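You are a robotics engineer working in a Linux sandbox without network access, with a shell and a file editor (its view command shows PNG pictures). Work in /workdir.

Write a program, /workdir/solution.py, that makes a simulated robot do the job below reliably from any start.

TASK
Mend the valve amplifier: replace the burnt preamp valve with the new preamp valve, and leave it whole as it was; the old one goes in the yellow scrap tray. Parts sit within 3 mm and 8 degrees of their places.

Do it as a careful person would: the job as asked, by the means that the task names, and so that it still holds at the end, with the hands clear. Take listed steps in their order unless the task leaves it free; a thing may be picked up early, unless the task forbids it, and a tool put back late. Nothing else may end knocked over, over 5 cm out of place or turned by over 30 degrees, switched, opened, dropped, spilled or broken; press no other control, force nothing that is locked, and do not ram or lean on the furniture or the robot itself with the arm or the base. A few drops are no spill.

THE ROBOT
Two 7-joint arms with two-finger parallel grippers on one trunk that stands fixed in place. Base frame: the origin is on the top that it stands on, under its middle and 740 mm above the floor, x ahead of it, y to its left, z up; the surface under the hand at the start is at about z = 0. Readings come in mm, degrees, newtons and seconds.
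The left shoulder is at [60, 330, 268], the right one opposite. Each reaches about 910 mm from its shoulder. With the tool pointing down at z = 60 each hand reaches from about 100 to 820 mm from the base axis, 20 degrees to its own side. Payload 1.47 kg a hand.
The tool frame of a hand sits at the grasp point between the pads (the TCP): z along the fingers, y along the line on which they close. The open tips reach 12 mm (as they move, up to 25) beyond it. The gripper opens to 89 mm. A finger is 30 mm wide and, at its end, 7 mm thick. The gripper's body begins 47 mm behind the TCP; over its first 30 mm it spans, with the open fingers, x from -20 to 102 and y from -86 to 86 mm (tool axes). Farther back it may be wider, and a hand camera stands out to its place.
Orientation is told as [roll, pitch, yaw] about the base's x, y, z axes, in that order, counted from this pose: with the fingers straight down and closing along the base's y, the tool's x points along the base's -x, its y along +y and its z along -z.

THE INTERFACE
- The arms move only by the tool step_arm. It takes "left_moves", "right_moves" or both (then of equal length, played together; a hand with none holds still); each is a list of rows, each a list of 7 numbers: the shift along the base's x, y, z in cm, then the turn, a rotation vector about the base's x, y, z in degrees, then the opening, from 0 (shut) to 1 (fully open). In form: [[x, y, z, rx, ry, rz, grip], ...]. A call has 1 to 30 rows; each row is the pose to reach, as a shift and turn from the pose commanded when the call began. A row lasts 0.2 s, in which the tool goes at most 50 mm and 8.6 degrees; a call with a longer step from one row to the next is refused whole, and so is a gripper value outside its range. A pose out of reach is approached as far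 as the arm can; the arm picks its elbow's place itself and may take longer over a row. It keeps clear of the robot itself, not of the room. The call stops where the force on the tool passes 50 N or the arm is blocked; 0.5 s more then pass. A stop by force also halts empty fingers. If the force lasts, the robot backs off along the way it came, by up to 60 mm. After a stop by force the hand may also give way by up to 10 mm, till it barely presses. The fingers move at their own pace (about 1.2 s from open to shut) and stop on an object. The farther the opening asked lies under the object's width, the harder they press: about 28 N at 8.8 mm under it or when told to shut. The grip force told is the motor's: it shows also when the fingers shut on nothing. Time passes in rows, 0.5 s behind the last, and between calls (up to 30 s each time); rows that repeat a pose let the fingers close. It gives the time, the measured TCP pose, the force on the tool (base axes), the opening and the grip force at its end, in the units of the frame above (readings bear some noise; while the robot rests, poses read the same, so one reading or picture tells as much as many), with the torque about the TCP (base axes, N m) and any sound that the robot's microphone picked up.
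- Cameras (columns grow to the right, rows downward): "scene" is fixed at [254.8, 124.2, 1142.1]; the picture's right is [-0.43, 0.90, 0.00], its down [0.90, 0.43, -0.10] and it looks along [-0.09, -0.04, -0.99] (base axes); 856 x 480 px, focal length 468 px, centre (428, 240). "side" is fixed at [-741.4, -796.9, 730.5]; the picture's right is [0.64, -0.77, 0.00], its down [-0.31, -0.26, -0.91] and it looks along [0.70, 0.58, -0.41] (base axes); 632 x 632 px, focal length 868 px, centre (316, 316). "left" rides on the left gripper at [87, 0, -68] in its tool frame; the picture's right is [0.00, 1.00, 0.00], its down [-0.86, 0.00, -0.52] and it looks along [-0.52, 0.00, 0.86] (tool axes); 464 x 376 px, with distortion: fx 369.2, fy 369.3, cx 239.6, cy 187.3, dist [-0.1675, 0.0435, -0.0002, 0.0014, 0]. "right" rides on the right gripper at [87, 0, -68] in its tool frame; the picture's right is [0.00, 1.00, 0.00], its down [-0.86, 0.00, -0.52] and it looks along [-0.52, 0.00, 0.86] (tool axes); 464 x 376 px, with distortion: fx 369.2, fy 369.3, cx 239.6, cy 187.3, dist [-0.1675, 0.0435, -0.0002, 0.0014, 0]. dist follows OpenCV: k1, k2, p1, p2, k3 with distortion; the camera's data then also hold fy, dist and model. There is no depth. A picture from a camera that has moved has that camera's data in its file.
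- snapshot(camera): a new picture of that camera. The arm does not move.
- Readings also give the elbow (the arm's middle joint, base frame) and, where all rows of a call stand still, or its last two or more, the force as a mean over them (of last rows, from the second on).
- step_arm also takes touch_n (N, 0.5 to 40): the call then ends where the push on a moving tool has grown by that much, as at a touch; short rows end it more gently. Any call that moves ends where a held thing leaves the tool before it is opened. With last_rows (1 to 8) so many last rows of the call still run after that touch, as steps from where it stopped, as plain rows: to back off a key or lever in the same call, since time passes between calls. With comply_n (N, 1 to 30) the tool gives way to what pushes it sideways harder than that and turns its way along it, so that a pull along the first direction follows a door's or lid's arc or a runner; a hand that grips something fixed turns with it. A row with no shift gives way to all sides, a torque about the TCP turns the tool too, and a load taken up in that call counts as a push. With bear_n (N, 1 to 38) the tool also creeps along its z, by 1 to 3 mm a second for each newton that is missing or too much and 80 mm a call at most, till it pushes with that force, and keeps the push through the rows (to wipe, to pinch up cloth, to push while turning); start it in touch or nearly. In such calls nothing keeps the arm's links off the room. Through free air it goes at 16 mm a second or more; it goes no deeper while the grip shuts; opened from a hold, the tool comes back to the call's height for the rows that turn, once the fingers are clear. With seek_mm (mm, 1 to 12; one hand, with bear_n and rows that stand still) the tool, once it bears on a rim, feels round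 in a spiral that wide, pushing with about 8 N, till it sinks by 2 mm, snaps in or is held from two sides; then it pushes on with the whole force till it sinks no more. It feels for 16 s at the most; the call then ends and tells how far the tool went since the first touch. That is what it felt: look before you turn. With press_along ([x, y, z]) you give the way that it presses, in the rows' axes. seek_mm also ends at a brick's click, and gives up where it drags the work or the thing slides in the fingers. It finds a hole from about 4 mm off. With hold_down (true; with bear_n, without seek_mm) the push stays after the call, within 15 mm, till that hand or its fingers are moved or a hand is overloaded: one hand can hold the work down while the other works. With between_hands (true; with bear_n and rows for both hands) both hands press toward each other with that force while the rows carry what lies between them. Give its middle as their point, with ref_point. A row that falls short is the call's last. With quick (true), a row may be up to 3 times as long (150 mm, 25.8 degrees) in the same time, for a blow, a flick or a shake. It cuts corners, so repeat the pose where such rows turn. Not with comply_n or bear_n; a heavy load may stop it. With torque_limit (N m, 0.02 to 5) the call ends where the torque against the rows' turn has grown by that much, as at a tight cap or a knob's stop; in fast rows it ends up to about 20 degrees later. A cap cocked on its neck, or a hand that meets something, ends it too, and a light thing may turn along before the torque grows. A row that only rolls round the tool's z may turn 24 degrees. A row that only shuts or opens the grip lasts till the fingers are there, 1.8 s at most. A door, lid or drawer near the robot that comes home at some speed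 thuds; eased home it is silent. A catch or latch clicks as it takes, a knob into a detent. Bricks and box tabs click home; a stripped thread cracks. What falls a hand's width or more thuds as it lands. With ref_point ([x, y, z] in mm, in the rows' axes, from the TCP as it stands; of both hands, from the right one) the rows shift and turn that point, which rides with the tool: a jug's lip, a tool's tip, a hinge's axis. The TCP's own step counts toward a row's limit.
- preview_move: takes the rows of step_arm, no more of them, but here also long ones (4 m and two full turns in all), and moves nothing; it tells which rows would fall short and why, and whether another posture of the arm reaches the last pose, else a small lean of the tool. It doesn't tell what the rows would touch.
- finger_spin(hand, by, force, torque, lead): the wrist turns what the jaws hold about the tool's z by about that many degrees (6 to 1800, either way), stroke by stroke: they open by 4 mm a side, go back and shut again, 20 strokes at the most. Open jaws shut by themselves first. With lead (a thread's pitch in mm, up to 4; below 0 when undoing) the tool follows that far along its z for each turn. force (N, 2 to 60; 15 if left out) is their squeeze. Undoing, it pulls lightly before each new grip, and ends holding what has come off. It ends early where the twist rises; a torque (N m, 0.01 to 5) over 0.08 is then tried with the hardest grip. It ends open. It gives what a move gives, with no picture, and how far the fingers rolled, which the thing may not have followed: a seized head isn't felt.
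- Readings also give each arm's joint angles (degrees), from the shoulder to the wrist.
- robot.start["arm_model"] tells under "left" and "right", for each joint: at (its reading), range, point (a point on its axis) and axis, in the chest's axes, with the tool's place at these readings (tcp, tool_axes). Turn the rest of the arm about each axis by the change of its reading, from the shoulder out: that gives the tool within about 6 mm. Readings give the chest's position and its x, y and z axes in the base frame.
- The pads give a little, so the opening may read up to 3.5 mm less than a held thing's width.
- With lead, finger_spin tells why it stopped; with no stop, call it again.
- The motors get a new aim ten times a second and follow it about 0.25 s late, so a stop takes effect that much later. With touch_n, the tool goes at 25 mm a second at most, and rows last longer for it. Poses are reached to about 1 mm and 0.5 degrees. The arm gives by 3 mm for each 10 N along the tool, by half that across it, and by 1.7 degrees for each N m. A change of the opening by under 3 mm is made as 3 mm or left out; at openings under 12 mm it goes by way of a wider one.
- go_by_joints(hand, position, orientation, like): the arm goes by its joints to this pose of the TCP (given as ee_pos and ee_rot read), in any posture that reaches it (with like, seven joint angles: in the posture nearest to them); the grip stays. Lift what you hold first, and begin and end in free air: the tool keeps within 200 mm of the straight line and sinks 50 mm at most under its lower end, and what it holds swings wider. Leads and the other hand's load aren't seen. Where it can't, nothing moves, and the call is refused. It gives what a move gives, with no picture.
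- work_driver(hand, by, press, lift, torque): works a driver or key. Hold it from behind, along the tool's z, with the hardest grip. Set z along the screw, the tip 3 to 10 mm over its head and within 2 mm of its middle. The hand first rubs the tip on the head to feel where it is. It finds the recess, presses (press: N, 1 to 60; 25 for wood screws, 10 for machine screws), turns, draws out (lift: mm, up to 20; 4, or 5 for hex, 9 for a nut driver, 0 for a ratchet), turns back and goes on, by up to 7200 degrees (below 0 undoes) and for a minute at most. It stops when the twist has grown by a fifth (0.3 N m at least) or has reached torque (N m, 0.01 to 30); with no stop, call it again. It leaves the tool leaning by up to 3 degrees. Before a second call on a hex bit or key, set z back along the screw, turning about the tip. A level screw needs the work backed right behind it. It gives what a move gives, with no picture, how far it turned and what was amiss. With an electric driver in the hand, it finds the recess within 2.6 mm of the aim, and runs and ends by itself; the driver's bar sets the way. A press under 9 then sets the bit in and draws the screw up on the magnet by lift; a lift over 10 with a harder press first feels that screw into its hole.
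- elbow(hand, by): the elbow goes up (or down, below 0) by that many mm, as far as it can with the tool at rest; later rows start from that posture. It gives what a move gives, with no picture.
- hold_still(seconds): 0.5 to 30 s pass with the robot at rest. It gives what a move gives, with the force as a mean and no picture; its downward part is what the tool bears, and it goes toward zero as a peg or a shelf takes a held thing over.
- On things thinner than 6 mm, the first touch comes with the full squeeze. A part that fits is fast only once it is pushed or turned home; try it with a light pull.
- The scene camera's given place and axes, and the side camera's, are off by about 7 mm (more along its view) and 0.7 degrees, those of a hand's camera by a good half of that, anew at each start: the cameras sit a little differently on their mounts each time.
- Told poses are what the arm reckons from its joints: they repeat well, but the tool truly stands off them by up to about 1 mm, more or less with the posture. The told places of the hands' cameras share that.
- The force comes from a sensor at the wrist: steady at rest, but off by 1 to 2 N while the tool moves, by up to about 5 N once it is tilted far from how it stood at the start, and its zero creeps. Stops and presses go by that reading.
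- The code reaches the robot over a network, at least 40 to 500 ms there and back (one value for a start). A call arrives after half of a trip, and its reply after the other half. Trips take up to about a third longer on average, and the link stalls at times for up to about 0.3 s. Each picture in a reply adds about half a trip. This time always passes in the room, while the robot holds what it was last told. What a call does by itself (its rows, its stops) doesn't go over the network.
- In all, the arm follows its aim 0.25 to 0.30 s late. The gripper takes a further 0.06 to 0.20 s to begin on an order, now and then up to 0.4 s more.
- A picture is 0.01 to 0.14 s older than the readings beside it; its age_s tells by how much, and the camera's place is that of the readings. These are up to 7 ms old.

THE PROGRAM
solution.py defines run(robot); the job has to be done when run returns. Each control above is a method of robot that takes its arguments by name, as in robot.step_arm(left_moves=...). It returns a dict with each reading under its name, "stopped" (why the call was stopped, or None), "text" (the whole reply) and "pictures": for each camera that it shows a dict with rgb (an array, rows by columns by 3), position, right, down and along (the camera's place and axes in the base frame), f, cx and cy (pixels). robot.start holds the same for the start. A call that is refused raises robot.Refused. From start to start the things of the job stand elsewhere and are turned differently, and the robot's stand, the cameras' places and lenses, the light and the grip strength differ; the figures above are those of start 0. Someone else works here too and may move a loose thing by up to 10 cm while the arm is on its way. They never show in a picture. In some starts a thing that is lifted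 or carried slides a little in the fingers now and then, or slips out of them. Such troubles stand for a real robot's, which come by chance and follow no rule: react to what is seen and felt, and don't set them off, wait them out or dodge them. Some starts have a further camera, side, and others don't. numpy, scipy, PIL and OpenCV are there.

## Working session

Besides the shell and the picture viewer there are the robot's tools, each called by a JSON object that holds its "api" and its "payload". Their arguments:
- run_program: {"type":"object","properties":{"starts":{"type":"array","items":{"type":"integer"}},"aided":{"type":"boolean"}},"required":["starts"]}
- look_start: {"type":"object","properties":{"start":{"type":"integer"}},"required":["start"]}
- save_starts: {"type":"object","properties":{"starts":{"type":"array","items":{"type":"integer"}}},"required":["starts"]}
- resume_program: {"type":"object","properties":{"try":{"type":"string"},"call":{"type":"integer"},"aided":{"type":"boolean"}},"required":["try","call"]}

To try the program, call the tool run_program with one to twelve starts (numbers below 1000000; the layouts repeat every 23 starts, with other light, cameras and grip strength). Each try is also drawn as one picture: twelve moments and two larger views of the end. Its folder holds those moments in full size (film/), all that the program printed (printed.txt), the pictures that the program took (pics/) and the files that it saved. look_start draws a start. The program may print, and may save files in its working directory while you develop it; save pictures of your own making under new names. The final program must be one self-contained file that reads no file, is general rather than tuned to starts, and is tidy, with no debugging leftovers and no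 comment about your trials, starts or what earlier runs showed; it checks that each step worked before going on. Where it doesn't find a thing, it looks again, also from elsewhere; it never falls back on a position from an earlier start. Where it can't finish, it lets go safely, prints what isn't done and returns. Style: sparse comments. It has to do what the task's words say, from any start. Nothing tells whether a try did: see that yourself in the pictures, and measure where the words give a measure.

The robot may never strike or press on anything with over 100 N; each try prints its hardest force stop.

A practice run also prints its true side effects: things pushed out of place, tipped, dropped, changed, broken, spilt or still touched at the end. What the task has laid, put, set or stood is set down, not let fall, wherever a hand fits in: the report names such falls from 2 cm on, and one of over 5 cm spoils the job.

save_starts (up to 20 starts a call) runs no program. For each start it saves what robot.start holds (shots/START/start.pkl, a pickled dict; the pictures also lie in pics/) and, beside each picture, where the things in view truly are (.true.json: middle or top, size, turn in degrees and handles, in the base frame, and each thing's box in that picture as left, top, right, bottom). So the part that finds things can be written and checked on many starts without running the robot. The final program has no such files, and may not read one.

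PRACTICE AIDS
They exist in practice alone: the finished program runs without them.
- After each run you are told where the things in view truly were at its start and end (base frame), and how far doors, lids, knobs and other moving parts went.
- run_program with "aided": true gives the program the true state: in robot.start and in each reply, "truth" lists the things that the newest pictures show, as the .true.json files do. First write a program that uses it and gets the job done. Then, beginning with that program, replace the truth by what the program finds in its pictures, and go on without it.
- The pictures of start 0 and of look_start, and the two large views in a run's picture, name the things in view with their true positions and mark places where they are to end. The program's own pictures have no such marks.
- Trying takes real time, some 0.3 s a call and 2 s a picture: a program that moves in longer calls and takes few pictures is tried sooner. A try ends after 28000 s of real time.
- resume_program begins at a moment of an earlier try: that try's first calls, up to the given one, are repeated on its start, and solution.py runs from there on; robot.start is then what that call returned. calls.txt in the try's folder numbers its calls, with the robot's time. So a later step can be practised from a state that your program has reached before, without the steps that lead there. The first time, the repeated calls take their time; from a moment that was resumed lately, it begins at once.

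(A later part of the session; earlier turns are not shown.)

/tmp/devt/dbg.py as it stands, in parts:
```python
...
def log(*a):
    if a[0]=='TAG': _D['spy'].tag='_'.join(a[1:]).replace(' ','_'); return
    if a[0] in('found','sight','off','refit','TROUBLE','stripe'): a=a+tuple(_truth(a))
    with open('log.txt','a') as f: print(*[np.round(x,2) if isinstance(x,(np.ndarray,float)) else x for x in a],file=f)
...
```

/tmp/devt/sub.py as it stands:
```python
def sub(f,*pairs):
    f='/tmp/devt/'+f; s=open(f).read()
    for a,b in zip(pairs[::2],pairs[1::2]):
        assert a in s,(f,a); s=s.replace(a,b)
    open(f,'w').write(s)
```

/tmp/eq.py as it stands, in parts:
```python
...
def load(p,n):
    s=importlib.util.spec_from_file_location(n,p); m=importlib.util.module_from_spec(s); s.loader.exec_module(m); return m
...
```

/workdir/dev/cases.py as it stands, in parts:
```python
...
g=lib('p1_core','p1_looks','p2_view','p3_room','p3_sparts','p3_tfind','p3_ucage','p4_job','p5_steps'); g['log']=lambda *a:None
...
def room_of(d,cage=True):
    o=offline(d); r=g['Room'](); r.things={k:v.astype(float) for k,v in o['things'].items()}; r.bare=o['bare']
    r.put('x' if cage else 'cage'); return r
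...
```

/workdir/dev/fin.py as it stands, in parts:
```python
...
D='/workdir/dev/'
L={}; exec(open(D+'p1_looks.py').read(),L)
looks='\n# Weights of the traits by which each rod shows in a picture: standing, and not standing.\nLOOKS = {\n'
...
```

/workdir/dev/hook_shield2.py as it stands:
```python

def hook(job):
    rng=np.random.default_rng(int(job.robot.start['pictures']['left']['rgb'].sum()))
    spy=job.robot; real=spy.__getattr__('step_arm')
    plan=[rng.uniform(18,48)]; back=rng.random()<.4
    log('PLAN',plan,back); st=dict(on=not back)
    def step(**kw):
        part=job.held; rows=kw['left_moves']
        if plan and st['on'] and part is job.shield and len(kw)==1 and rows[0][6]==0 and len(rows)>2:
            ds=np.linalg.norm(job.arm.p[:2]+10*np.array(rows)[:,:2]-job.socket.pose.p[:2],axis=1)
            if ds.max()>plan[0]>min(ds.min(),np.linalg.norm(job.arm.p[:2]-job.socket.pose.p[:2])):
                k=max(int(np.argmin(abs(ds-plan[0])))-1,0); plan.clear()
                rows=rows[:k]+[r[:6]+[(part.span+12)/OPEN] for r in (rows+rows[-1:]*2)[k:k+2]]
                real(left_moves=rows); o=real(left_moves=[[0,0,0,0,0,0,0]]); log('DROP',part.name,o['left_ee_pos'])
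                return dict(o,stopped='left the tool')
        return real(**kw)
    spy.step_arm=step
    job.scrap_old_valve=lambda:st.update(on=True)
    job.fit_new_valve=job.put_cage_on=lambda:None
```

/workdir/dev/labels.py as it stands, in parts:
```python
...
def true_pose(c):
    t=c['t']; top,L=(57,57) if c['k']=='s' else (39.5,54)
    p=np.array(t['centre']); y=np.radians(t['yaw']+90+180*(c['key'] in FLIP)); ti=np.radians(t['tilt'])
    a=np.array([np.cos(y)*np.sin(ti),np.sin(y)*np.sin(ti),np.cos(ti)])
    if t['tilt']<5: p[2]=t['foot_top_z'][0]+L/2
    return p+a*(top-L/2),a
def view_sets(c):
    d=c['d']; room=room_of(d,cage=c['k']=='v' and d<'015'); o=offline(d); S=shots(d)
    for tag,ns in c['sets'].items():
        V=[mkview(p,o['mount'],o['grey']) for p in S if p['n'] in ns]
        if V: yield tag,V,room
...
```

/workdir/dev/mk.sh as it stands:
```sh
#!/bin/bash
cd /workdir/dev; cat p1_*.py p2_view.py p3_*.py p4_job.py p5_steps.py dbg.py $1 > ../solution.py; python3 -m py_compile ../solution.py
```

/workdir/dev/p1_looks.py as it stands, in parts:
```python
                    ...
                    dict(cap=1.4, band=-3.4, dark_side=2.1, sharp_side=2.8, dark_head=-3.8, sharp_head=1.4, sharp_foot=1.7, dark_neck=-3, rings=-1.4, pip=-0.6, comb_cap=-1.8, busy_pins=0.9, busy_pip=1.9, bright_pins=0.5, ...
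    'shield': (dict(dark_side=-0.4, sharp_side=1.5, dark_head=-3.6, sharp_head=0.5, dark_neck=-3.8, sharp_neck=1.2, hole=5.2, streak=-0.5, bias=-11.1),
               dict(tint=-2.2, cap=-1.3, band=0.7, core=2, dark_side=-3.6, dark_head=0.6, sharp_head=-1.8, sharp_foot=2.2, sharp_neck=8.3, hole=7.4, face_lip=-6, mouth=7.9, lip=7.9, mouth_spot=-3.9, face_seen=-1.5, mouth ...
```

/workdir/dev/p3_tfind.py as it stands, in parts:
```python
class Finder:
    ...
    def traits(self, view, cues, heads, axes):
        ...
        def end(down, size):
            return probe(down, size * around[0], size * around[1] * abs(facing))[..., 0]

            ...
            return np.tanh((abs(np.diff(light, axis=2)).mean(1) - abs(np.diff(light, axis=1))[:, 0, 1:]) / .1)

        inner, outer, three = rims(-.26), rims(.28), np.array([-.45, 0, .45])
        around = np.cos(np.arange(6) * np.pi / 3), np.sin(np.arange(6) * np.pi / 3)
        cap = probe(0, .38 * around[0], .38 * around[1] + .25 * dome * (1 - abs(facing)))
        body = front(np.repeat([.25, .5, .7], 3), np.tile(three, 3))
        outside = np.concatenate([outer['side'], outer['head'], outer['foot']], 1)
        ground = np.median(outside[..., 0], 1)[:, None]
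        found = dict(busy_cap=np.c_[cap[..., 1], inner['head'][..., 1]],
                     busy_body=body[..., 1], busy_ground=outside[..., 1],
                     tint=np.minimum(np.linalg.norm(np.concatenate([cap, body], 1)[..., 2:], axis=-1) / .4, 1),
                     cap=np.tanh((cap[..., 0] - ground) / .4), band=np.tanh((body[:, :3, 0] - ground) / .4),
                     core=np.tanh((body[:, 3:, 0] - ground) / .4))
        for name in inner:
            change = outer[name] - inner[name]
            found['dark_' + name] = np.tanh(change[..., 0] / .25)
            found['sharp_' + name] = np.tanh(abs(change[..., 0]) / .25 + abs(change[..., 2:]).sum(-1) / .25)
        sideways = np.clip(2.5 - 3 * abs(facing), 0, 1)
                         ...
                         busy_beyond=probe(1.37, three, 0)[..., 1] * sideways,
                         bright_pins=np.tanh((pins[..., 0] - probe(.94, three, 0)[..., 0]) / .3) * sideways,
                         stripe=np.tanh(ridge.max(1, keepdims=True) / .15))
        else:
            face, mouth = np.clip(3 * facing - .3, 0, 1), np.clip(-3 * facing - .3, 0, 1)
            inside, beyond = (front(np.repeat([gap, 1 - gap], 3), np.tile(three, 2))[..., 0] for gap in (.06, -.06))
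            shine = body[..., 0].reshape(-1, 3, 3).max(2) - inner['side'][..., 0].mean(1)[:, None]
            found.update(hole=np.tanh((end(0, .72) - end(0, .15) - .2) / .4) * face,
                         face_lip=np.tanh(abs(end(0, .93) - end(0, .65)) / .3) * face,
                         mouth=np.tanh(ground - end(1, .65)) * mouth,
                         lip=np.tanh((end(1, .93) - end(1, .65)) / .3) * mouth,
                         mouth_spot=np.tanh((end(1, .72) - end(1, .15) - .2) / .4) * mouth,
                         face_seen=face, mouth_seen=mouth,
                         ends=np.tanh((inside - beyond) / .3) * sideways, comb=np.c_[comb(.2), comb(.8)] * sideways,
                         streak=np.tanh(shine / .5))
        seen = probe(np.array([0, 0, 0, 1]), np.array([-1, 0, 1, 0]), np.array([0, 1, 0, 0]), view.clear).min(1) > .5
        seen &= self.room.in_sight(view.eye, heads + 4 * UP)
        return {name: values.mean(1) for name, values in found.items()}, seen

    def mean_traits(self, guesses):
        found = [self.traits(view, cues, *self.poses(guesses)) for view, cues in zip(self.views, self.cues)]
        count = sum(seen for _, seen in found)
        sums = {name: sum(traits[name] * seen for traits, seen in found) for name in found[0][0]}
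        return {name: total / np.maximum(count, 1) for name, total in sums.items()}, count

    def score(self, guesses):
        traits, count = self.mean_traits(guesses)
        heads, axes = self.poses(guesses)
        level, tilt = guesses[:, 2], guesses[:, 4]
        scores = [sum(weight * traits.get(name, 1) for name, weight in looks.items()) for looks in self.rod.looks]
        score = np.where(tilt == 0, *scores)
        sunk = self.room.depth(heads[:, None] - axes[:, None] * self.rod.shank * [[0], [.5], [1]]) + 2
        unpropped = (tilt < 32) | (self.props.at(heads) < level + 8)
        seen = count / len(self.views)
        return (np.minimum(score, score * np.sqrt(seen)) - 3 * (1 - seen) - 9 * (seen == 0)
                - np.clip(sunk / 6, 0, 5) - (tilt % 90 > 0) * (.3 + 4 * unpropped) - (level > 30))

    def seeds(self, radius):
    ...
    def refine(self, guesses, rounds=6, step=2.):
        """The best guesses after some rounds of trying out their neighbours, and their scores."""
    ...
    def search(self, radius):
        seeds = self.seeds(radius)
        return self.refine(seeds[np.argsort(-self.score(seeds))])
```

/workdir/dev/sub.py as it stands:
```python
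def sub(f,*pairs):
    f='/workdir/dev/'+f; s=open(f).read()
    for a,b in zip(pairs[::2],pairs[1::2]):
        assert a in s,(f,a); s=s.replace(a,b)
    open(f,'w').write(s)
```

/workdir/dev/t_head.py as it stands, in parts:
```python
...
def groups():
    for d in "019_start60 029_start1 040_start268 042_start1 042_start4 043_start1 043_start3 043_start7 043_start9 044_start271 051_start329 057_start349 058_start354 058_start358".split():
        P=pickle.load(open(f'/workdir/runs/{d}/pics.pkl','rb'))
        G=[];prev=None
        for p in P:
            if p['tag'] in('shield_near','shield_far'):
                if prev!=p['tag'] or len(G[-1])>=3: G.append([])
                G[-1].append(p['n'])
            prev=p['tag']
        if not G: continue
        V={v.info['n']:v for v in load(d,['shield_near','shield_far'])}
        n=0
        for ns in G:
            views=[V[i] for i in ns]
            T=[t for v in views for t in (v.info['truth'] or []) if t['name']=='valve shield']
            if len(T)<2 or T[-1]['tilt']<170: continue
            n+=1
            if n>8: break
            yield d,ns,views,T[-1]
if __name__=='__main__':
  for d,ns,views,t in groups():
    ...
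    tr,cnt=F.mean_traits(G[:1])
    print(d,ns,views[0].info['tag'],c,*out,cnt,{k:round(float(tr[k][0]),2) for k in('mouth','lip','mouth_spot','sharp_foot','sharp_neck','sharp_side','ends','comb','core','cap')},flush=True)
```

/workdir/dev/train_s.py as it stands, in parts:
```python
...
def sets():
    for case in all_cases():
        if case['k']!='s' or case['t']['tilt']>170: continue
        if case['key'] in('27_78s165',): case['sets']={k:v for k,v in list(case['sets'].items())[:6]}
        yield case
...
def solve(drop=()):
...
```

```bash
cd /workdir/dev; python3 - <<'E'
from sub import sub
sub('p3_tfind.py',
"""                         face_lip=np.tanh(abs(end(0, .93) - end(0, .65)) / .3) * face,
""",
"""                         face_lip=np.tanh(abs(end(0, .93) - end(0, .65)) / .3) * face,
                         ring=np.tanh((end(0, .93) - np.maximum(end(0, .68), end(0, 1.2))) / .15) * face,
""",
"score = np.where(tilt == 0, *scores)", "score = np.where(tilt == 0, np.max(scores[:-1], 0), scores[-1])")
E
sed -n 1,200p labels.py | grep -n "def " ; cat > t_head2.py <<'E'
from t_head import *
from labels import *
import train_s
from multiprocessing import Pool
W=dict(ring=9,sharp_side=2,hole=-1,tint=-3,bias=-8)
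def rod_():
    rod=g['Shield'](); rod.looks=(W,dict(bias=-99)); return rod
def feats(F,G):
    tr,c=F.mean_traits(G); return np.array(list(tr.values())).T,list(tr)
def neg(case):
    out=[]; H,A=train_s.true_pose(case)
    for tag,V,room in view_sets(case):
        if len(V)<2: continue
        far='far' in tag
        M_=[np.eye(3)-np.outer(v.axes[:,2],v.axes[:,2]) for v in V]; aim=np.linalg.solve(sum(M_)+1e-6*np.eye(3),sum(m@v.eye for m,v in zip(M_,V)))
        F=g['Finder'](rod_(),V,room,aim); S=F.seeds(190 if far else 45); S=S[S[:,4]==0]
        G,s=F.refine(S[np.argsort(-F.score(S))],4)
        M,names=feats(F,G); pen=s-sum(w*(M[:,names.index(n)] if n in names else 1) for n,w in W.items())
        out.append((case['key'],tag,G[0],s[0],np.linalg.norm(G[0,:2]-H[:2]),case['t']['tilt'],M,pen,F.mean_traits(G)[1],len(V)))
    return out
if __name__=='__main__':
    P=[]
    for d,ns,views,t in groups():
        c=np.array(t['centre'],float); F=g['Finder'](rod_(),views,room_of(d,False),c)
        G,s=F.refine(np.array([[*c[:2],round(c[2]-28.5),0,0]]).repeat(6,0),3,.7); tr,cnt=F.mean_traits(G[:1])
        if not cnt[0]: continue
        P.append(feats(F,G[:1])[0][0])
        print(d,ns,views[0].info['tag'],round(s[0],1),(G[0,:2]-c[:2]).round(1),cnt,{k:round(float(tr[k][0]),2) for k in('ring','face_lip','hole','sharp_side','sharp_foot','tint','cap','busy_cap','busy_ground')},flush=True)
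    with Pool(2) as pool: R=[r for out in pool.imap(neg,list(train_s.sets())) for r in out]
    pickle.dump((P,R,list(tr)),open('/tmp/head.pkl','wb'))
    R.sort(key=lambda r:-r[3]); print(len(R))
    for r in R[:25]: print(r[0],r[1],r[2].round(),round(r[3],1),round(r[4]),r[5],r[8][0],r[9])
E
sed -i 's/if n>8: break/if n>14: break/' t_head.py; time OMP_NUM_THREADS=1 python3 t_head2.py
```

```text
4:def all_cases():
8:def true_pose(c):
14:def view_sets(c):
23:def all_cases():
019_start60 [158, 161, 164] shield_far 1.7 [-0.3  1.9] [3] {'ring': 0.95, 'face_lip': 0.97, 'hole': -0.43, 'sharp_side': 0.64, 'sharp_foot': 0.4, 'tint': 0.06, 'cap': -0.64, 'busy_cap': 0.53, 'busy_ground': 0.31}
019_start60 [177, 180, 183] shield_near -2.0 [2.  2.4] [1] {'ring': 0.83, 'face_lip': 1.0, 'hole': -0.2, 'sharp_side': 0.53, 'sharp_foot': 0.58, 'tint': 0.06, 'cap': -0.99, 'busy_cap': 0.6, 'busy_ground': 0.48}
040_start268 [208, 211, 214] shield_far 0.2 [ 0.4 -0.9] [3] {'ring': 0.77, 'face_lip': 0.96, 'hole': -0.69, 'sharp_side': 0.57, 'sharp_foot': 0.41, 'tint': 0.07, 'cap': -0.52, 'busy_cap': 0.55, 'busy_ground': 0.31}
040_start268 [218, 221, 225] shield_far -0.6 [-0.  -0.6] [3] {'ring': 0.64, 'face_lip': 0.94, 'hole': -0.6, 'sharp_side': 0.81, 'sharp_foot': 0.47, 'tint': 0.09, 'cap': -0.39, 'busy_cap': 0.55, 'busy_ground': 0.27}
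040_start268 [228, 232, 235] shield_far -12.3 [-1.8  2.7] [2] {'ring': -0.47, 'face_lip': 0.54, 'hole': -0.08, 'sharp_side': 0.65, 'sharp_foot': 0.24, 'tint': 0.04, 'cap': -0.69, 'busy_cap': 0.66, 'busy_ground': 0.36}
040_start268 [238, 241, 244] shield_far -12.0 [-1.9 -1.4] [1] {'ring': -0.29, 'face_lip': 0.96, 'hole': -0.34, 'sharp_side': 0.44, 'sharp_foot': 0.77, 'tint': 0.07, 'cap': -0.94, 'busy_cap': 0.52, 'busy_ground': 0.22}
040_start268 [291, 294, 297] shield_far 0.4 [ 0.2 -0.8] [3] {'ring': 0.79, 'face_lip': 0.95, 'hole': -0.67, 'sharp_side': 0.58, 'sharp_foot': 0.41, 'tint': 0.07, 'cap': -0.55, 'busy_cap': 0.53, 'busy_ground': 0.31}
040_start268 [300, 303, 307] shield_far -0.3 [ 0.1 -0.5] [3] {'ring': 0.67, 'face_lip': 0.94, 'hole': -0.66, 'sharp_side': 0.81, 'sharp_foot': 0.48, 'tint': 0.1, 'cap': -0.33, 'busy_cap': 0.56, 'busy_ground': 0.27}
040_start268 [310, 314, 317] shield_far -12.8 [-1.9  3. ] [2] {'ring': -0.5, 'face_lip': 0.56, 'hole': -0.02, 'sharp_side': 0.57, 'sharp_foot': 0.35, 'tint': 0.05, 'cap': -0.77, 'busy_cap': 0.68, 'busy_ground': 0.29}
040_start268 [320, 323, 326] shield_far -11.6 [-2.2 -1.2] [1] {'ring': -0.26, 'face_lip': 0.95, 'hole': -0.26, 'sharp_side': 0.5, 'sharp_foot': 0.72, 'tint': 0.08, 'cap': -0.91, 'busy_cap': 0.52, 'busy_ground': 0.22}
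058_start354 [64, 67, 70] shield_far -2.8 [ 0.2 -0.9] [3] {'ring': 0.47, 'face_lip': 0.96, 'hole': -0.42, 'sharp_side': 0.52, 'sharp_foot': 0.62, 'tint': 0.05, 'cap': -0.65, 'busy_cap': 0.48, 'busy_ground': 0.29}
058_start354 [84, 87, 90] shield_far -0.7 [0.6 0.1] [1] {'ring': 0.98, 'face_lip': 0.87, 'hole': -0.41, 'sharp_side': 0.94, 'sharp_foot': 0.33, 'tint': 0.1, 'cap': 0.81, 'busy_cap': 0.4, 'busy_ground': 0.28}
058_start354 [93, 96, 99] shield_far -0.8 [ 1.1 -0.8] [3] {'ring': 0.65, 'face_lip': 0.99, 'hole': -0.62, 'sharp_side': 0.69, 'sharp_foot': 0.56, 'tint': 0.09, 'cap': -0.46, 'busy_cap': 0.56, 'busy_ground': 0.32}
058_start354 [142, 145, 148] shield_far -3.3 [ 0.5 -0.7] [3] {'ring': 0.4, 'face_lip': 0.98, 'hole': -0.52, 'sharp_side': 0.55, 'sharp_foot': 0.59, 'tint': 0.08, 'cap': -0.56, 'busy_cap': 0.52, 'busy_ground': 0.31}
058_start354 [161, 164, 167] shield_far -0.9 [ 0.5 -0.4] [1] {'ring': 0.95, 'face_lip': 0.81, 'hole': -0.31, 'sharp_side': 0.95, 'sharp_foot': 0.29, 'tint': 0.09, 'cap': 0.83, 'busy_cap': 0.37, 'busy_ground': 0.27}
058_start354 [170, 173, 176] shield_near -0.6 [ 0.3 -0.3] [3] {'ring': 0.67, 'face_lip': 0.97, 'hole': -0.64, 'sharp_side': 0.66, 'sharp_foot': 0.32, 'tint': 0.06, 'cap': -0.59, 'busy_cap': 0.51, 'busy_ground': 0.35}
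058_start354 [180, 183, 186] shield_far -3.7 [ 1.  -0.2] [2] {'ring': 0.47, 'face_lip': 0.98, 'hole': -0.52, 'sharp_side': 0.56, 'sharp_foot': 0.45, 'tint': 0.06, 'cap': -0.56, 'busy_cap': 0.49, 'busy_ground': 0.31}
058_start354 [226, 229, 232] shield_far -3.7 [ 0.8 -0.5] [3] {'ring': 0.38, 'face_lip': 0.97, 'hole': -0.45, 'sharp_side': 0.54, 'sharp_foot': 0.58, 'tint': 0.09, 'cap': -0.58, 'busy_cap': 0.5, 'busy_ground': 0.31}
123
30_3s241 far [195. 485.   0.  -7.   0.] -3.3 150 90 1 3
35_256s197 far [233. 545.   0.  -8.   0.] -3.8 192 90 1 3
15_1s189 far242 [269. 442.   0.   1.   0.] -4.5 192 0 1 3
15_1s189 far215 [269. 442.   0.  -8.   0.] -4.5 192 0 1 3
30_1s48 far170 [ 142. -206.    0.   -6.    0.] -4.7 282 0 3 3
30_1s48 far123 [ 142. -205.    0.  -14.    0.] -4.9 281 0 3 3
42_2s101 far [211. 557.   0.  10.   0.] -5.1 178 90 1 3
31_207s50 far74 [326. 441.   0.  -5.   0.] -5.1 154 90 1 3
42_0s50 far [328. 425.   0.  -0.   0.] -5.5 193 0 3 3
35_256s197 far224 [233. 556.   0.   8.   0.] -5.6 182 90 1 3
27_78s165 far189 [127.  92.  60. -14.   0.] -5.6 191 90 1 3
19_63s148 far [ 180. -177.    0.   10.    0.] -5.7 140 0 1 3
30_1s48 far76 [ 142. -207.    0.   -9.    0.] -5.7 283 0 3 3
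27_78s165 far214 [127.  92.  60.  23.   0.] -5.8 191 90 1 3
42_2s101 far119 [293. 490.   0. -10.   0.] -5.9 261 90 2 3
13_12s far [215. 411.   0.  -4.   0.] -6.0 170 0 3 3
30_1s48 far114 [299. 378.   0.   5.   0.] -6.0 343 0 1 3
30_1s48 far161 [242. 408.   0. -15.   0.] -6.1 349 0 1 3
42_3s50 far68 [275. 483.   0.   3.   0.] -6.2 270 90 3 3
13_8s far [269. 396.   0.   4.   0.] -6.2 122 90 3 3
19_61s138 far [310.   2.   0.  12.   0.] -6.2 21 90 3 3
42_2s101 far161 [289. 604.   0.  -2.   0.] -6.3 157 90 3 3
42_2s50 far68 [274. 473.   0. -10.   0.] -6.3 256 90 3 3
13_5s far [220. 424.   0.  -3.   0.] -6.4 221 90 1 3
13_2s far [243. 394.   0.  -6.   0.] -6.4 137 90 2 3
real	1m3.799s
user	1m48.258s
sys	0m2.493s
```

```bash
cd /workdir/dev; cat > t_head3.py <<'E'
import pickle,numpy as np
from scipy.optimize import minimize
P,R,names=pickle.load(open('/tmp/head.pkl','rb'))
use=[names.index(n) for n in 'ring face_lip hole sharp_side tint busy_ground'.split()]
P=np.array(P); P=P[P[:,names.index('ring')]>0][:,use]
N=np.concatenate([r[6][:,use] for r in R]); pen=np.concatenate([np.minimum(r[7],0) for r in R]); idx=np.concatenate([[i]*len(r[7]) for i,r in enumerate(R)])
def loss(w):
    zp=P@w[:-1]+w[-1]; z=N@w[:-1]+w[-1]+pen
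    zz=np.log(np.bincount(idx,np.exp(np.minimum(2*z,60)))+1e-30)/2
    return 2*np.logaddexp(0,1.5-zp).sum()+np.logaddexp(0,zz+3).sum()+.02*(w[:-1]**2).sum()
w=minimize(loss,np.zeros(len(use)+1)).x
print(dict(zip([names[i] for i in use]+['bias'],w.round(1))))
print((P@w[:-1]+w[-1]).round(1)); z=N@w[:-1]+w[-1]+pen; print(np.sort([z[idx==i].max() for i in range(len(R))])[::-1][:12].round(1))
E
python3 t_head3.py
```

```text
{'ring': np.float64(5.9), 'face_lip': np.float64(14.2), 'hole': np.float64(-2.0), 'sharp_side': np.float64(0.0), 'tint': np.float64(-6.5), 'busy_ground': np.float64(-5.1), 'bias': np.float64(-12.1)}
[6.3 4.6 5.5 4.3 5.5 4.6 3.4 5.  4.9 3.2 3.7 4.8 3.7 2.8]
[-3.5 -3.8 -4.  -4.4 -5.  -5.7 -7.  -7.2 -8.  -8.  -8.2 -8.2]
```

```bash
cd /workdir/dev; python3 - <<'E'
from sub import sub
sub('p1_looks.py',"hole=5.2, streak=-0.5, bias=-11.1),\n","hole=5.2, streak=-0.5, bias=-11.1),\n               dict(tint=-6.5, busy_ground=-5, hole=-2, face_lip=12, ring=7, bias=-11.5),\n")
sub('t_head2.py',"W=dict(ring=9,sharp_side=2,hole=-1,tint=-3,bias=-8)","W=g['LOOKS']['shield'][1]")
E
OMP_NUM_THREADS=1 python3 t_head2.py | cut -c1-90 | head -32
cat > t_head4.py <<'E'
from t_head import *
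for d,ns,views,t in groups():
    M_=[np.eye(3)-np.outer(v.axes[:,2],v.axes[:,2]) for v in views]; aim=np.linalg.solve(sum(M_)+1e-6*np.eye(3),sum(m@v.eye for m,v in zip(M_,views)))
    c=np.array(t['centre'],float); far='far' in views[0].info['tag']
    dist=np.linalg.norm((aim-c)[:2])
    if dist>(190 if far else 45): continue
    F=g['Finder'](g['Shield'](),views,room_of(d,False),aim); G,s=F.search(190 if far else 45)
    print(d,ns,far,round(dist),G[0].round(),round(s[0],1),(G[0,:2]-c[:2]).round(1),flush=True)
E
OMP_NUM_THREADS=1 python3 t_head4.py
```

```text
019_start60 [158, 161, 164] shield_far 5.4 [-0.4  2. ] [3] {'ring': 0.95, 'face_lip': 0.97
019_start60 [177, 180, 183] shield_near -0.1 [1.8 2.4] [1] {'ring': 0.82, 'face_lip': 1.0,
040_start268 [208, 211, 214] shield_far 4.5 [ 0.3 -0.8] [3] {'ring': 0.77, 'face_lip': 0.9
040_start268 [218, 221, 225] shield_far 3.2 [-0.1 -0.6] [3] {'ring': 0.64, 'face_lip': 0.9
040_start268 [228, 232, 235] shield_far -7.8 [ 0.8 -1. ] [2] {'ring': -0.74, 'face_lip': 0
040_start268 [238, 241, 244] shield_far -5.2 [-1.6 -1.2] [1] {'ring': -0.31, 'face_lip': 0
040_start268 [291, 294, 297] shield_far 4.5 [ 0.1 -0.7] [3] {'ring': 0.79, 'face_lip': 0.9
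040_start268 [300, 303, 307] shield_far 3.5 [-0.1 -0.5] [3] {'ring': 0.66, 'face_lip': 0.9
040_start268 [310, 314, 317] shield_far -7.4 [ 1. -1.] [2] {'ring': -0.73, 'face_lip': 0.9
040_start268 [320, 323, 326] shield_far -5.2 [-1.4 -1.9] [1] {'ring': -0.3, 'face_lip': 0.
058_start354 [64, 67, 70] shield_far 2.0 [ 0.2 -0.9] [3] {'ring': 0.47, 'face_lip': 0.96, 
058_start354 [84, 87, 90] shield_far 0.4 [0.6 0. ] [1] {'ring': 0.98, 'face_lip': 0.87, 'h
058_start354 [93, 96, 99] shield_far 3.7 [ 0.9 -0.4] [3] {'ring': 0.64, 'face_lip': 0.99, 
058_start354 [142, 145, 148] shield_far 1.7 [ 0.5 -0.6] [3] {'ring': 0.4, 'face_lip': 0.98
058_start354 [161, 164, 167] shield_far -0.3 [ 0.6 -0.5] [1] {'ring': 0.94, 'face_lip': 0.
058_start354 [170, 173, 176] shield_near 3.6 [ 0.4 -0.3] [3] {'ring': 0.66, 'face_lip': 0.
058_start354 [180, 183, 186] shield_far 0.8 [ 0.8 -0.4] [2] {'ring': 0.47, 'face_lip': 0.9
058_start354 [226, 229, 232] shield_far 1.3 [ 0.7 -0.6] [3] {'ring': 0.37, 'face_lip': 0.9
123
35_256s197 far [233. 545.   0.   4.   0.] -3.5 191 90 1 3
30_3s241 far [202. 491.   0.  -9.   0.] -3.7 150 90 1 3
31_207s50 far74 [262. 451.   0.  12.   0.] -4.5 166 90 1 3
27_78s165 far214 [127.  92.  60. -14.   0.] -4.5 191 90 1 3
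27_78s165 far189 [127.  92.  60.   4.   0.] -4.8 190 90 1 3
35_256s197 far224 [209. 481.   0. -14.   0.] -5.1 241 90 2 3
42_2s101 far [213. 622.   0.  -1.   0.] -6.3 113 90 1 3
12_4s far [197. 355.   0. -17.   0.] -6.7 118 0 1 3
27_78s165 far [318. 343.   0.  -3.   0.] -6.9 126 90 2 3
19_63s148 far [ 180. -177.    0.  -15.    0.] -7.0 139 0 1 3
13_8s near [268. 247.   0. -12.   0.] -7.0 39 90 1 3
19_66s194 near [ 242. -145.    0.   -7.    0.] -7.1 26 90 1 3
27_78s139 near [307. 180.   0.  10.   0.] -7.1 20 90 1 3
019_start60 [158, 161, 164] True 69 [ 239. -179.    0.  -36.    0.] 5.4 [-0.4  1.9]
040_start268 [208, 211, 214] True 41 [164. 647.   0.   0.   0.] 4.5 [ 0.4 -0.8]
040_start268 [218, 221, 225] True 106 [164. 647.   0.  -6.   0.] 2.6 [-0.1 -0.7]
040_start268 [238, 241, 244] True 182 [138. 336.   0. -26.   0.] -5.3 [ -25.6 -311.9]
040_start268 [291, 294, 297] True 40 [164. 647.   0. -19.   0.] 4.5 [ 0.1 -0.7]
040_start268 [300, 303, 307] True 106 [164. 648.   0.   2.   0.] 2.9 [-0.2 -0.5]
040_start268 [320, 323, 326] True 182 [138. 337.   0. -16.   0.] -5.4 [ -25.5 -311. ]
058_start354 [64, 67, 70] True 180 [139. 255.   0.  13.   0.] 1.6 [ 0.3 -0.9]
058_start354 [84, 87, 90] True 149 [140. 256.   0.  -7.   0.] 0.5 [ 0.7 -0.1]
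058_start354 [93, 96, 99] True 118 [140. 256.   0.  -7.   0.] 3.6 [ 0.9 -0.5]
058_start354 [142, 145, 148] True 180 [139. 255.   0.  -9.   0.] 1.3 [ 0.4 -0.7]
058_start354 [161, 164, 167] True 149 [140. 256.   0.  14.   0.] -0.1 [ 0.6 -0.5]
058_start354 [180, 183, 186] True 123 [140. 256.   0.   7.   0.] 0.5 [ 0.8 -0.5]
058_start354 [226, 229, 232] True 180 [140. 255.   0.  -6.   0.] 0.9 [ 0.7 -0.5]
```

```bash
cd /workdir/dev; ./mk.sh hook_shield2.py
```

```text
(no output)
```

{"api": "run_program", "payload": {"starts": [354,359,360,361,362,363,364,365], "aided": true}}

```text
start 354: the program ran to its end; ended at 391 s after 318 calls; force stops 0; side effects: none; picture: runs/059_start354/film.png
truly, at the start (base frame, mm): new preamp valve middle [69.0, -158.0, 39.0], turned 141.0 degrees; power valve middle [135.0, 20.0, 100.0], turned -90.0 degrees; rectifier valve middle [135.0, -36.0, 96.0], turned -90.0 degrees; valve shield middle [135.0, 76.0, 89.0], turned -90.0 degrees; valve cage middle [135.0, 20.0, 115.0], turned -90.0 degrees; yellow scrap tray top [265.0, -332.0, 4.0], turned 90.0 degrees; amplifier leaflet middle [462.0, 165.0, 133.0], turned -102.0 degrees; blue mini plug middle [374.0, -222.0, 5.0], turned 90.0 degrees; blue mini plug middle [374.0, -188.0, 5.0], turned 90.0 degrees; blue mini plug middle [374.0, -258.0, 5.0], turned 90.0 degrees; blue mini plug middle [374.0, -152.0, 5.0], turned 90.0 degrees; blue mini plug middle [374.0, -292.0, 5.0], turned 90.0 degrees; blue mini plug middle [374.0, -328.0, 5.0], turned 90.0 degrees; blue harness lead middle [449.0, -239.0, 2.0]; yellow scrap tray middle [265.0, -332.0, 13.0], turned -90.0 degrees; blue harness lead middle [449.0, -169.0, 2.0]
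truly, at the end (base frame, mm): new preamp valve middle [69.0, -158.0, 39.0], turned 141.0 degrees; power valve middle [135.0, 20.0, 100.0], turned -90.0 degrees; rectifier valve middle [135.0, -36.0, 96.0], turned -90.0 degrees; valve shield middle [135.0, 76.0, 89.0], turned -63.0 degrees; valve cage middle [291.0, 489.0, 55.0], turned -90.0 degrees; burnt preamp valve middle [135.0, 76.0, 89.0], turned -90.0 degrees; yellow scrap tray top [265.0, -332.0, 4.0], turned 90.0 degrees; valve amplifier middle [158.0, 20.0, 59.0], turned -90.0 degrees; amplifier leaflet middle [462.0, 165.0, 133.0], turned -102.0 degrees; spare valve board middle [96.0, -199.0, 11.0], turned -93.0 degrees
Trouble: the arm was stopped on its way.
Trouble: the arm was stopped on its way.
Trouble: the arm was stopped on its way.
The amplifier is mended.

start 359: the program ran to its end; ended at 134 s after 82 calls; force stops 0; side effects: none; picture: runs/059_start359/film.png
truly, at the start (base frame, mm): new preamp valve middle [117.0, -235.0, 39.0], turned 1.0 degrees; valve cage middle [135.0, 20.0, 115.0], turned -90.0 degrees; yellow scrap tray top [265.0, -332.0, 4.0], turned 90.0 degrees; amplifier leaflet middle [447.0, 83.0, 133.0], turned -87.0 degrees; blue mini plug middle [374.0, -292.0, 5.0], turned 90.0 degrees; blue mini plug middle [374.0, -328.0, 5.0], turned 90.0 degrees; blue mini plug middle [374.0, -258.0, 5.0], turned 90.0 degrees; yellow scrap tray middle [265.0, -332.0, 13.0], turned -90.0 degrees; blue mini plug middle [374.0, -222.0, 5.0], turned 90.0 degrees; blue harness lead middle [449.0, -309.0, 2.0]; blue mini plug middle [374.0, -188.0, 5.0], turned 90.0 degrees; blue harness lead middle [449.0, -239.0, 2.0]; blue mini plug middle [374.0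, -152.0, 5.0], turned 90.0 degrees; blue harness lead middle [449.0, -169.0, 2.0]; spare valve board middle [113.0, -206.0, 11.0], turned -97.0 degrees
truly, at the end (base frame, mm): new preamp valve middle [117.0, -235.0, 39.0], turned 1.0 degrees; power valve middle [135.0, 20.0, 100.0], turned -90.0 degrees; rectifier valve middle [135.0, -36.0, 96.0], turned -90.0 degrees; valve shield middle [135.0, 76.0, 89.0], turned -91.0 degrees; valve cage middle [291.0, 489.0, 55.0], turned -90.0 degrees; burnt preamp valve middle [135.0, 76.0, 89.0], turned -90.0 degrees; yellow scrap tray top [265.0, -332.0, 4.0], turned 90.0 degrees; valve amplifier middle [158.0, 20.0, 59.0], turned -90.0 degrees; amplifier leaflet middle [447.0, 83.0, 133.0], turned -87.0 degrees; spare valve board middle [113.0, -206.0, 11.0], turned -97.0 degrees
Trouble: the arm was stopped on its way.
The amplifier is mended.

start 360: the program ran to its end; ended at 802 s after 424 calls; force stops 0; side effects: am shield on the floor; picture: runs/059_start360/film.png
truly, at the start (base frame, mm): new preamp valve middle [104.0, -179.0, 39.0], turned -86.0 degrees; valve cage middle [135.0, 20.0, 115.0], turned -90.0 degrees; yellow scrap tray top [265.0, -332.0, 4.0], turned 90.0 degrees; amplifier leaflet middle [466.0, 103.0, 133.0], turned -92.0 degrees; valve amplifier middle [158.0, 20.0, 59.0], turned -90.0 degrees; blue mini plug middle [374.0, -258.0, 5.0], turned 90.0 degrees; blue mini plug middle [374.0, -222.0, 5.0], turned 90.0 degrees; blue mini plug middle [374.0, -292.0, 5.0], turned 90.0 degrees; yellow scrap tray middle [265.0, -332.0, 13.0], turned -90.0 degrees; blue mini plug middle [374.0, -188.0, 5.0], turned 90.0 degrees; blue mini plug middle [374.0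, -152.0, 5.0], turned 90.0 degrees; blue mini plug middle [374.0, -328.0, 5.0], turned 90.0 degrees
truly, at the end (base frame, mm): new preamp valve middle [104.0, -179.0, 39.0], turned -86.0 degrees; power valve middle [135.0, 20.0, 100.0], turned -90.0 degrees; rectifier valve middle [135.0, -36.0, 96.0], turned -90.0 degrees; valve cage middle [291.0, 489.0, 55.0], turned -89.0 degrees; burnt preamp valve middle [135.0, 76.0, 89.0], turned -90.0 degrees; yellow scrap tray top [265.0, -332.0, 4.0], turned 90.0 degrees; blue mini plug middle [374.0, -222.0, 5.0], turned 90.0 degrees; blue mini plug middle [374.0, -258.0, 5.0], turned 90.0 degrees; blue mini plug middle [374.0, -188.0, 5.0], turned 90.0 degrees; blue mini plug middle [374.0, -292.0, 5.0], turned 90.0 degrees; blue harness lead middle [449.0, -240.0, 2.0]; blue mini plug middle [374.0, -152.0, 5.0], turned 90.0 degrees; blue mini plug middle [374.0, -328.0, 5.0], turned 90.0 degrees; blue harness lead middle [449.0, -170.0, 2.0]; blue harness lead middle [449.0, -310.0, 2.0]; yellow scrap tray middle [265.0, -332.0, 13.0], turned -90.0 degrees
Trouble: the arm was stopped on its way.
Trouble: the shield is nowhere to be seen.
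Trouble: the shield is out of reach.
Trouble: the shield is nowhere to be seen.
Trouble: the shield is nowhere to be seen.
Trouble: the shield is out of reach.
Not done: take the shield off, put the burnt valve in the scrap tray, fit the new valve, put the shield back, put the cage back.

start 361: the program ran to its end; ended at 245 s after 135 calls; force stops 0; side effects: none; picture: runs/059_start361/film.png
truly, at the start (base frame, mm): new preamp valve middle [156.0, -268.0, 27.0], turned -16.0 degrees; power valve middle [135.0, 20.0, 100.0], turned -90.0 degrees; rectifier valve middle [135.0, -36.0, 96.0], turned -90.0 degrees; valve shield middle [135.0, 76.0, 89.0], turned -90.0 degrees; valve cage middle [135.0, 20.0, 115.0], turned -90.0 degrees; yellow scrap tray top [265.0, -332.0, 4.0], turned 90.0 degrees; amplifier leaflet middle [456.0, 192.0, 133.0], turned -95.0 degrees; valve amplifier middle [158.0, 20.0, 59.0], turned -90.0 degrees; blue mini plug middle [374.0, -222.0, 5.0], turned 90.0 degrees; blue mini plug middle [374.0, -258.0, 5.0], turned 90.0 degrees; blue mini plug middle [374.0, -188.0, 5.0], turned 90.0 degrees; blue mini plug middle [374.0, -292.0, 5.0], turned 90.0 degrees; blue mini plug middle [374.0, -152.0, 5.0], turned 90.0 degrees; yellow scrap tray middle [265.0, -332.0, 13.0], turned -90.0 degrees; blue mini plug middle [374.0, -328.0, 5.0], turned 90.0 degrees; blue harness lead middle [449.0, -239.0, 2.0]
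truly, at the end (base frame, mm): new preamp valve middle [156.0, -268.0, 27.0], turned -16.0 degrees; power valve middle [135.0, 20.0, 100.0], turned -90.0 degrees; rectifier valve middle [135.0, -36.0, 96.0], turned -90.0 degrees; valve shield middle [135.0, 76.0, 89.0], turned -42.0 degrees; valve cage middle [294.0, 482.0, 55.0], turned -90.0 degrees; burnt preamp valve middle [135.0, 76.0, 89.0], turned -90.0 degrees; yellow scrap tray top [265.0, -332.0, 4.0], turned 90.0 degrees; valve amplifier middle [158.0, 20.0, 59.0], turned -90.0 degrees; amplifier leaflet middle [456.0, 192.0, 133.0], turned -95.0 degrees; spare valve board middle [100.0, -210.0, 11.0], turned -90.0 degrees
Trouble: the cage did not come up.
Trouble: the arm was stopped on its way.
The amplifier is mended.

start 362: the program ran to its end; ended at 200 s after 115 calls; force stops 0; side effects: none; picture: runs/059_start362/film.png
truly, at the start (base frame, mm): new preamp valve middle [131.0, -238.0, 39.0], turned 111.0 degrees; power valve middle [135.0, 20.0, 100.0], turned -90.0 degrees; rectifier valve middle [135.0, -36.0, 96.0], turned -90.0 degrees; valve shield middle [135.0, 76.0, 89.0], turned -90.0 degrees; valve cage middle [135.0, 20.0, 115.0], turned -90.0 degrees; yellow scrap tray top [265.0, -332.0, 4.0], turned 90.0 degrees; amplifier leaflet middle [445.0, 134.0, 133.0], turned -94.0 degrees; blue mini plug middle [374.0, -292.0, 5.0], turned 90.0 degrees; blue mini plug middle [374.0, -328.0, 5.0], turned 90.0 degrees; blue mini plug middle [374.0, -258.0, 5.0], turned 90.0 degrees; blue mini plug middle [374.0, -222.0, 5.0], turned 90.0 degrees; yellow scrap tray middle [265.0, -332.0, 13.0], turned -90.0 degrees; blue harness lead middle [449.0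, -309.0, 2.0]; blue mini plug middle [374.0, -188.0, 5.0], turned 90.0 degrees; blue harness lead middle [449.0, -239.0, 2.0]; blue mini plug middle [374.0, -152.0, 5.0], turned 90.0 degrees
truly, at the end (base frame, mm): new preamp valve middle [131.0, -238.0, 39.0], turned 111.0 degrees; power valve middle [135.0, 20.0, 100.0], turned -90.0 degrees; rectifier valve middle [135.0, -36.0, 96.0], turned -90.0 degrees; valve shield middle [135.0, 76.0, 89.0], turned -124.0 degrees; valve cage middle [294.0, 482.0, 55.0], turned -90.0 degrees; burnt preamp valve middle [135.0, 76.0, 89.0], turned -90.0 degrees; yellow scrap tray top [265.0, -332.0, 4.0], turned 90.0 degrees; valve amplifier middle [158.0, 20.0, 59.0], turned -90.0 degrees; amplifier leaflet middle [445.0, 134.0, 133.0], turned -94.0 degrees; spare valve board middle [116.0, -203.0, 11.0], turned -80.0 degrees
Trouble: the arm was stopped on its way.
The amplifier is mended.

start 363: the program ran to its end; ended at 126 s after 81 calls; force stops 0; side effects: none; picture: runs/059_start363/film.png
truly, at the start (base frame, mm): new preamp valve middle [35.0, -217.0, 10.0], turned 95.0 degrees; power valve middle [135.0, 20.0, 100.0], turned -90.0 degrees; rectifier valve middle [135.0, -36.0, 96.0], turned -90.0 degrees; valve shield middle [135.0, 76.0, 89.0], turned -90.0 degrees; valve cage middle [135.0, 20.0, 115.0], turned -90.0 degrees; yellow scrap tray top [265.0, -332.0, 4.0], turned 90.0 degrees; amplifier leaflet middle [447.0, 123.0, 133.0], turned -94.0 degrees; valve amplifier middle [158.0, 20.0, 59.0], turned -90.0 degrees; blue mini plug middle [374.0, -152.0, 5.0], turned 90.0 degrees; blue harness lead middle [449.0, -169.0, 2.0]; blue mini plug middle [374.0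, -188.0, 5.0], turned 90.0 degrees; blue mini plug middle [374.0, -222.0, 5.0], turned 90.0 degrees; blue mini plug middle [374.0, -258.0, 5.0], turned 90.0 degrees; blue mini plug middle [374.0, -292.0, 5.0], turned 90.0 degrees; yellow scrap tray middle [265.0, -332.0, 13.0], turned -90.0 degrees; blue mini plug middle [374.0, -328.0, 5.0], turned 90.0 degrees
truly, at the end (base frame, mm): new preamp valve middle [35.0, -217.0, 10.0], turned 95.0 degrees; power valve middle [135.0, 20.0, 100.0], turned -90.0 degrees; rectifier valve middle [135.0, -36.0, 96.0], turned -90.0 degrees; valve shield middle [135.0, 76.0, 89.0], turned -90.0 degrees; valve cage middle [288.0, 491.0, 55.0], turned -89.0 degrees; burnt preamp valve middle [135.0, 76.0, 89.0], turned -90.0 degrees; yellow scrap tray top [265.0, -332.0, 4.0], turned 90.0 degrees; valve amplifier middle [158.0, 20.0, 59.0], turned -90.0 degrees; amplifier leaflet middle [447.0, 123.0, 133.0], turned -94.0 degrees; spare valve board middle [126.0, -211.0, 11.0], turned -80.0 degrees
Trouble: the arm was stopped on its way.
The amplifier is mended.

start 364: the program ran to its end; ended at 367 s after 227 calls; force stops 0; side effects: none; picture: runs/059_start364/film.png
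truly, at the start (base frame, mm): new preamp valve middle [195.0, -240.0, 10.0], turned 97.0 degrees; power valve middle [135.0, 20.0, 100.0], turned -90.0 degrees; rectifier valve middle [135.0, -36.0, 96.0], turned -90.0 degrees; valve shield middle [135.0, 76.0, 89.0], turned -90.0 degrees; valve cage middle [135.0, 20.0, 115.0], turned -90.0 degrees; yellow scrap tray top [265.0, -332.0, 4.0], turned 90.0 degrees; amplifier leaflet middle [444.0, 84.0, 133.0], turned -87.0 degrees; blue mini plug middle [374.0, -258.0, 5.0], turned 90.0 degrees; blue mini plug middle [374.0, -222.0, 5.0], turned 90.0 degrees; yellow scrap tray middle [265.0, -332.0, 13.0], turned -90.0 degrees; blue mini plug middle [374.0, -292.0, 5.0], turned 90.0 degrees; blue mini plug middle [374.0, -188.0, 5.0], turned 90.0 degrees; blue mini plug middle [374.0, -328.0, 5.0], turned 90.0 degrees; blue mini plug middle [374.0, -152.0, 5.0], turned 90.0 degrees; valve amplifier middle [158.0, 20.0, 59.0], turned -90.0 degrees; blue harness lead middle [449.0, -240.0, 2.0]
truly, at the end (base frame, mm): new preamp valve middle [195.0, -240.0, 10.0], turned 97.0 degrees; power valve middle [135.0, 20.0, 100.0], turned -90.0 degrees; rectifier valve middle [135.0, -36.0, 96.0], turned -90.0 degrees; valve shield middle [135.0, 76.0, 89.0], turned 34.0 degrees; valve cage middle [294.0, 483.0, 55.0], turned -91.0 degrees; burnt preamp valve middle [134.0, 76.0, 89.0], turned -90.0 degrees; yellow scrap tray top [265.0, -332.0, 4.0], turned 90.0 degrees; valve amplifier middle [158.0, 20.0, 59.0], turned -90.0 degrees; amplifier leaflet middle [444.0, 84.0, 133.0], turned -87.0 degrees; spare valve board middle [101.0, -213.0, 11.0], turned -91.0 degrees
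Trouble: the arm was stopped on its way.
Trouble: the shield could not be gripped the right way.
The amplifier is mended.

start 365: the program ran to its end; ended at 141 s after 81 calls; force stops 0; side effects: none; picture: runs/059_start365/film.png
truly, at the start (base frame, mm): new preamp valve middle [108.0, -210.0, 27.0], turned 6.0 degrees; power valve middle [135.0, 70.0, 100.0], turned -90.0 degrees; rectifier valve middle [135.0, 14.0, 96.0], turned -90.0 degrees; valve shield middle [135.0, 126.0, 89.0], turned -90.0 degrees; valve cage middle [135.0, 70.0, 115.0], turned -90.0 degrees; yellow scrap tray top [265.0, -282.0, 4.0], turned 90.0 degrees; amplifier leaflet middle [444.0, 186.0, 133.0], turned -93.0 degrees; blue mini plug middle [374.0, -172.0, 5.0], turned 90.0 degrees; blue mini plug middle [374.0, -138.0, 5.0], turned 90.0 degrees; blue mini plug middle [374.0, -208.0, 5.0], turned 90.0 degrees; blue mini plug middle [374.0, -102.0, 5.0], turned 90.0 degrees; blue mini plug middle [374.0, -242.0, 5.0], turned 90.0 degrees; blue mini plug middle [374.0, -278.0, 5.0], turned 90.0 degrees; blue harness lead middle [449.0, -189.0, 2.0]; blue harness lead middle [449.0, -119.0, 2.0]; valve amplifier middle [158.0, 70.0, 59.0], turned -90.0 degrees
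truly, at the end (base frame, mm): new preamp valve middle [108.0, -210.0, 27.0], turned 6.0 degrees; power valve middle [135.0, 70.0, 100.0], turned -90.0 degrees; rectifier valve middle [135.0, 14.0, 96.0], turned -90.0 degrees; valve shield middle [135.0, 126.0, 89.0], turned -90.0 degrees; valve cage middle [255.0, 530.0, 55.0], turned -90.0 degrees; burnt preamp valve middle [135.0, 126.0, 89.0], turned -90.0 degrees; yellow scrap tray top [265.0, -282.0, 4.0], turned 90.0 degrees; valve amplifier middle [158.0, 70.0, 59.0], turned -90.0 degrees; amplifier leaflet middle [444.0, 186.0, 133.0], turned -93.0 degrees; spare valve board middle [116.0, -149.0, 11.0], turned -98.0 degrees
Trouble: the arm was stopped on its way.
The amplifier is mended.
```

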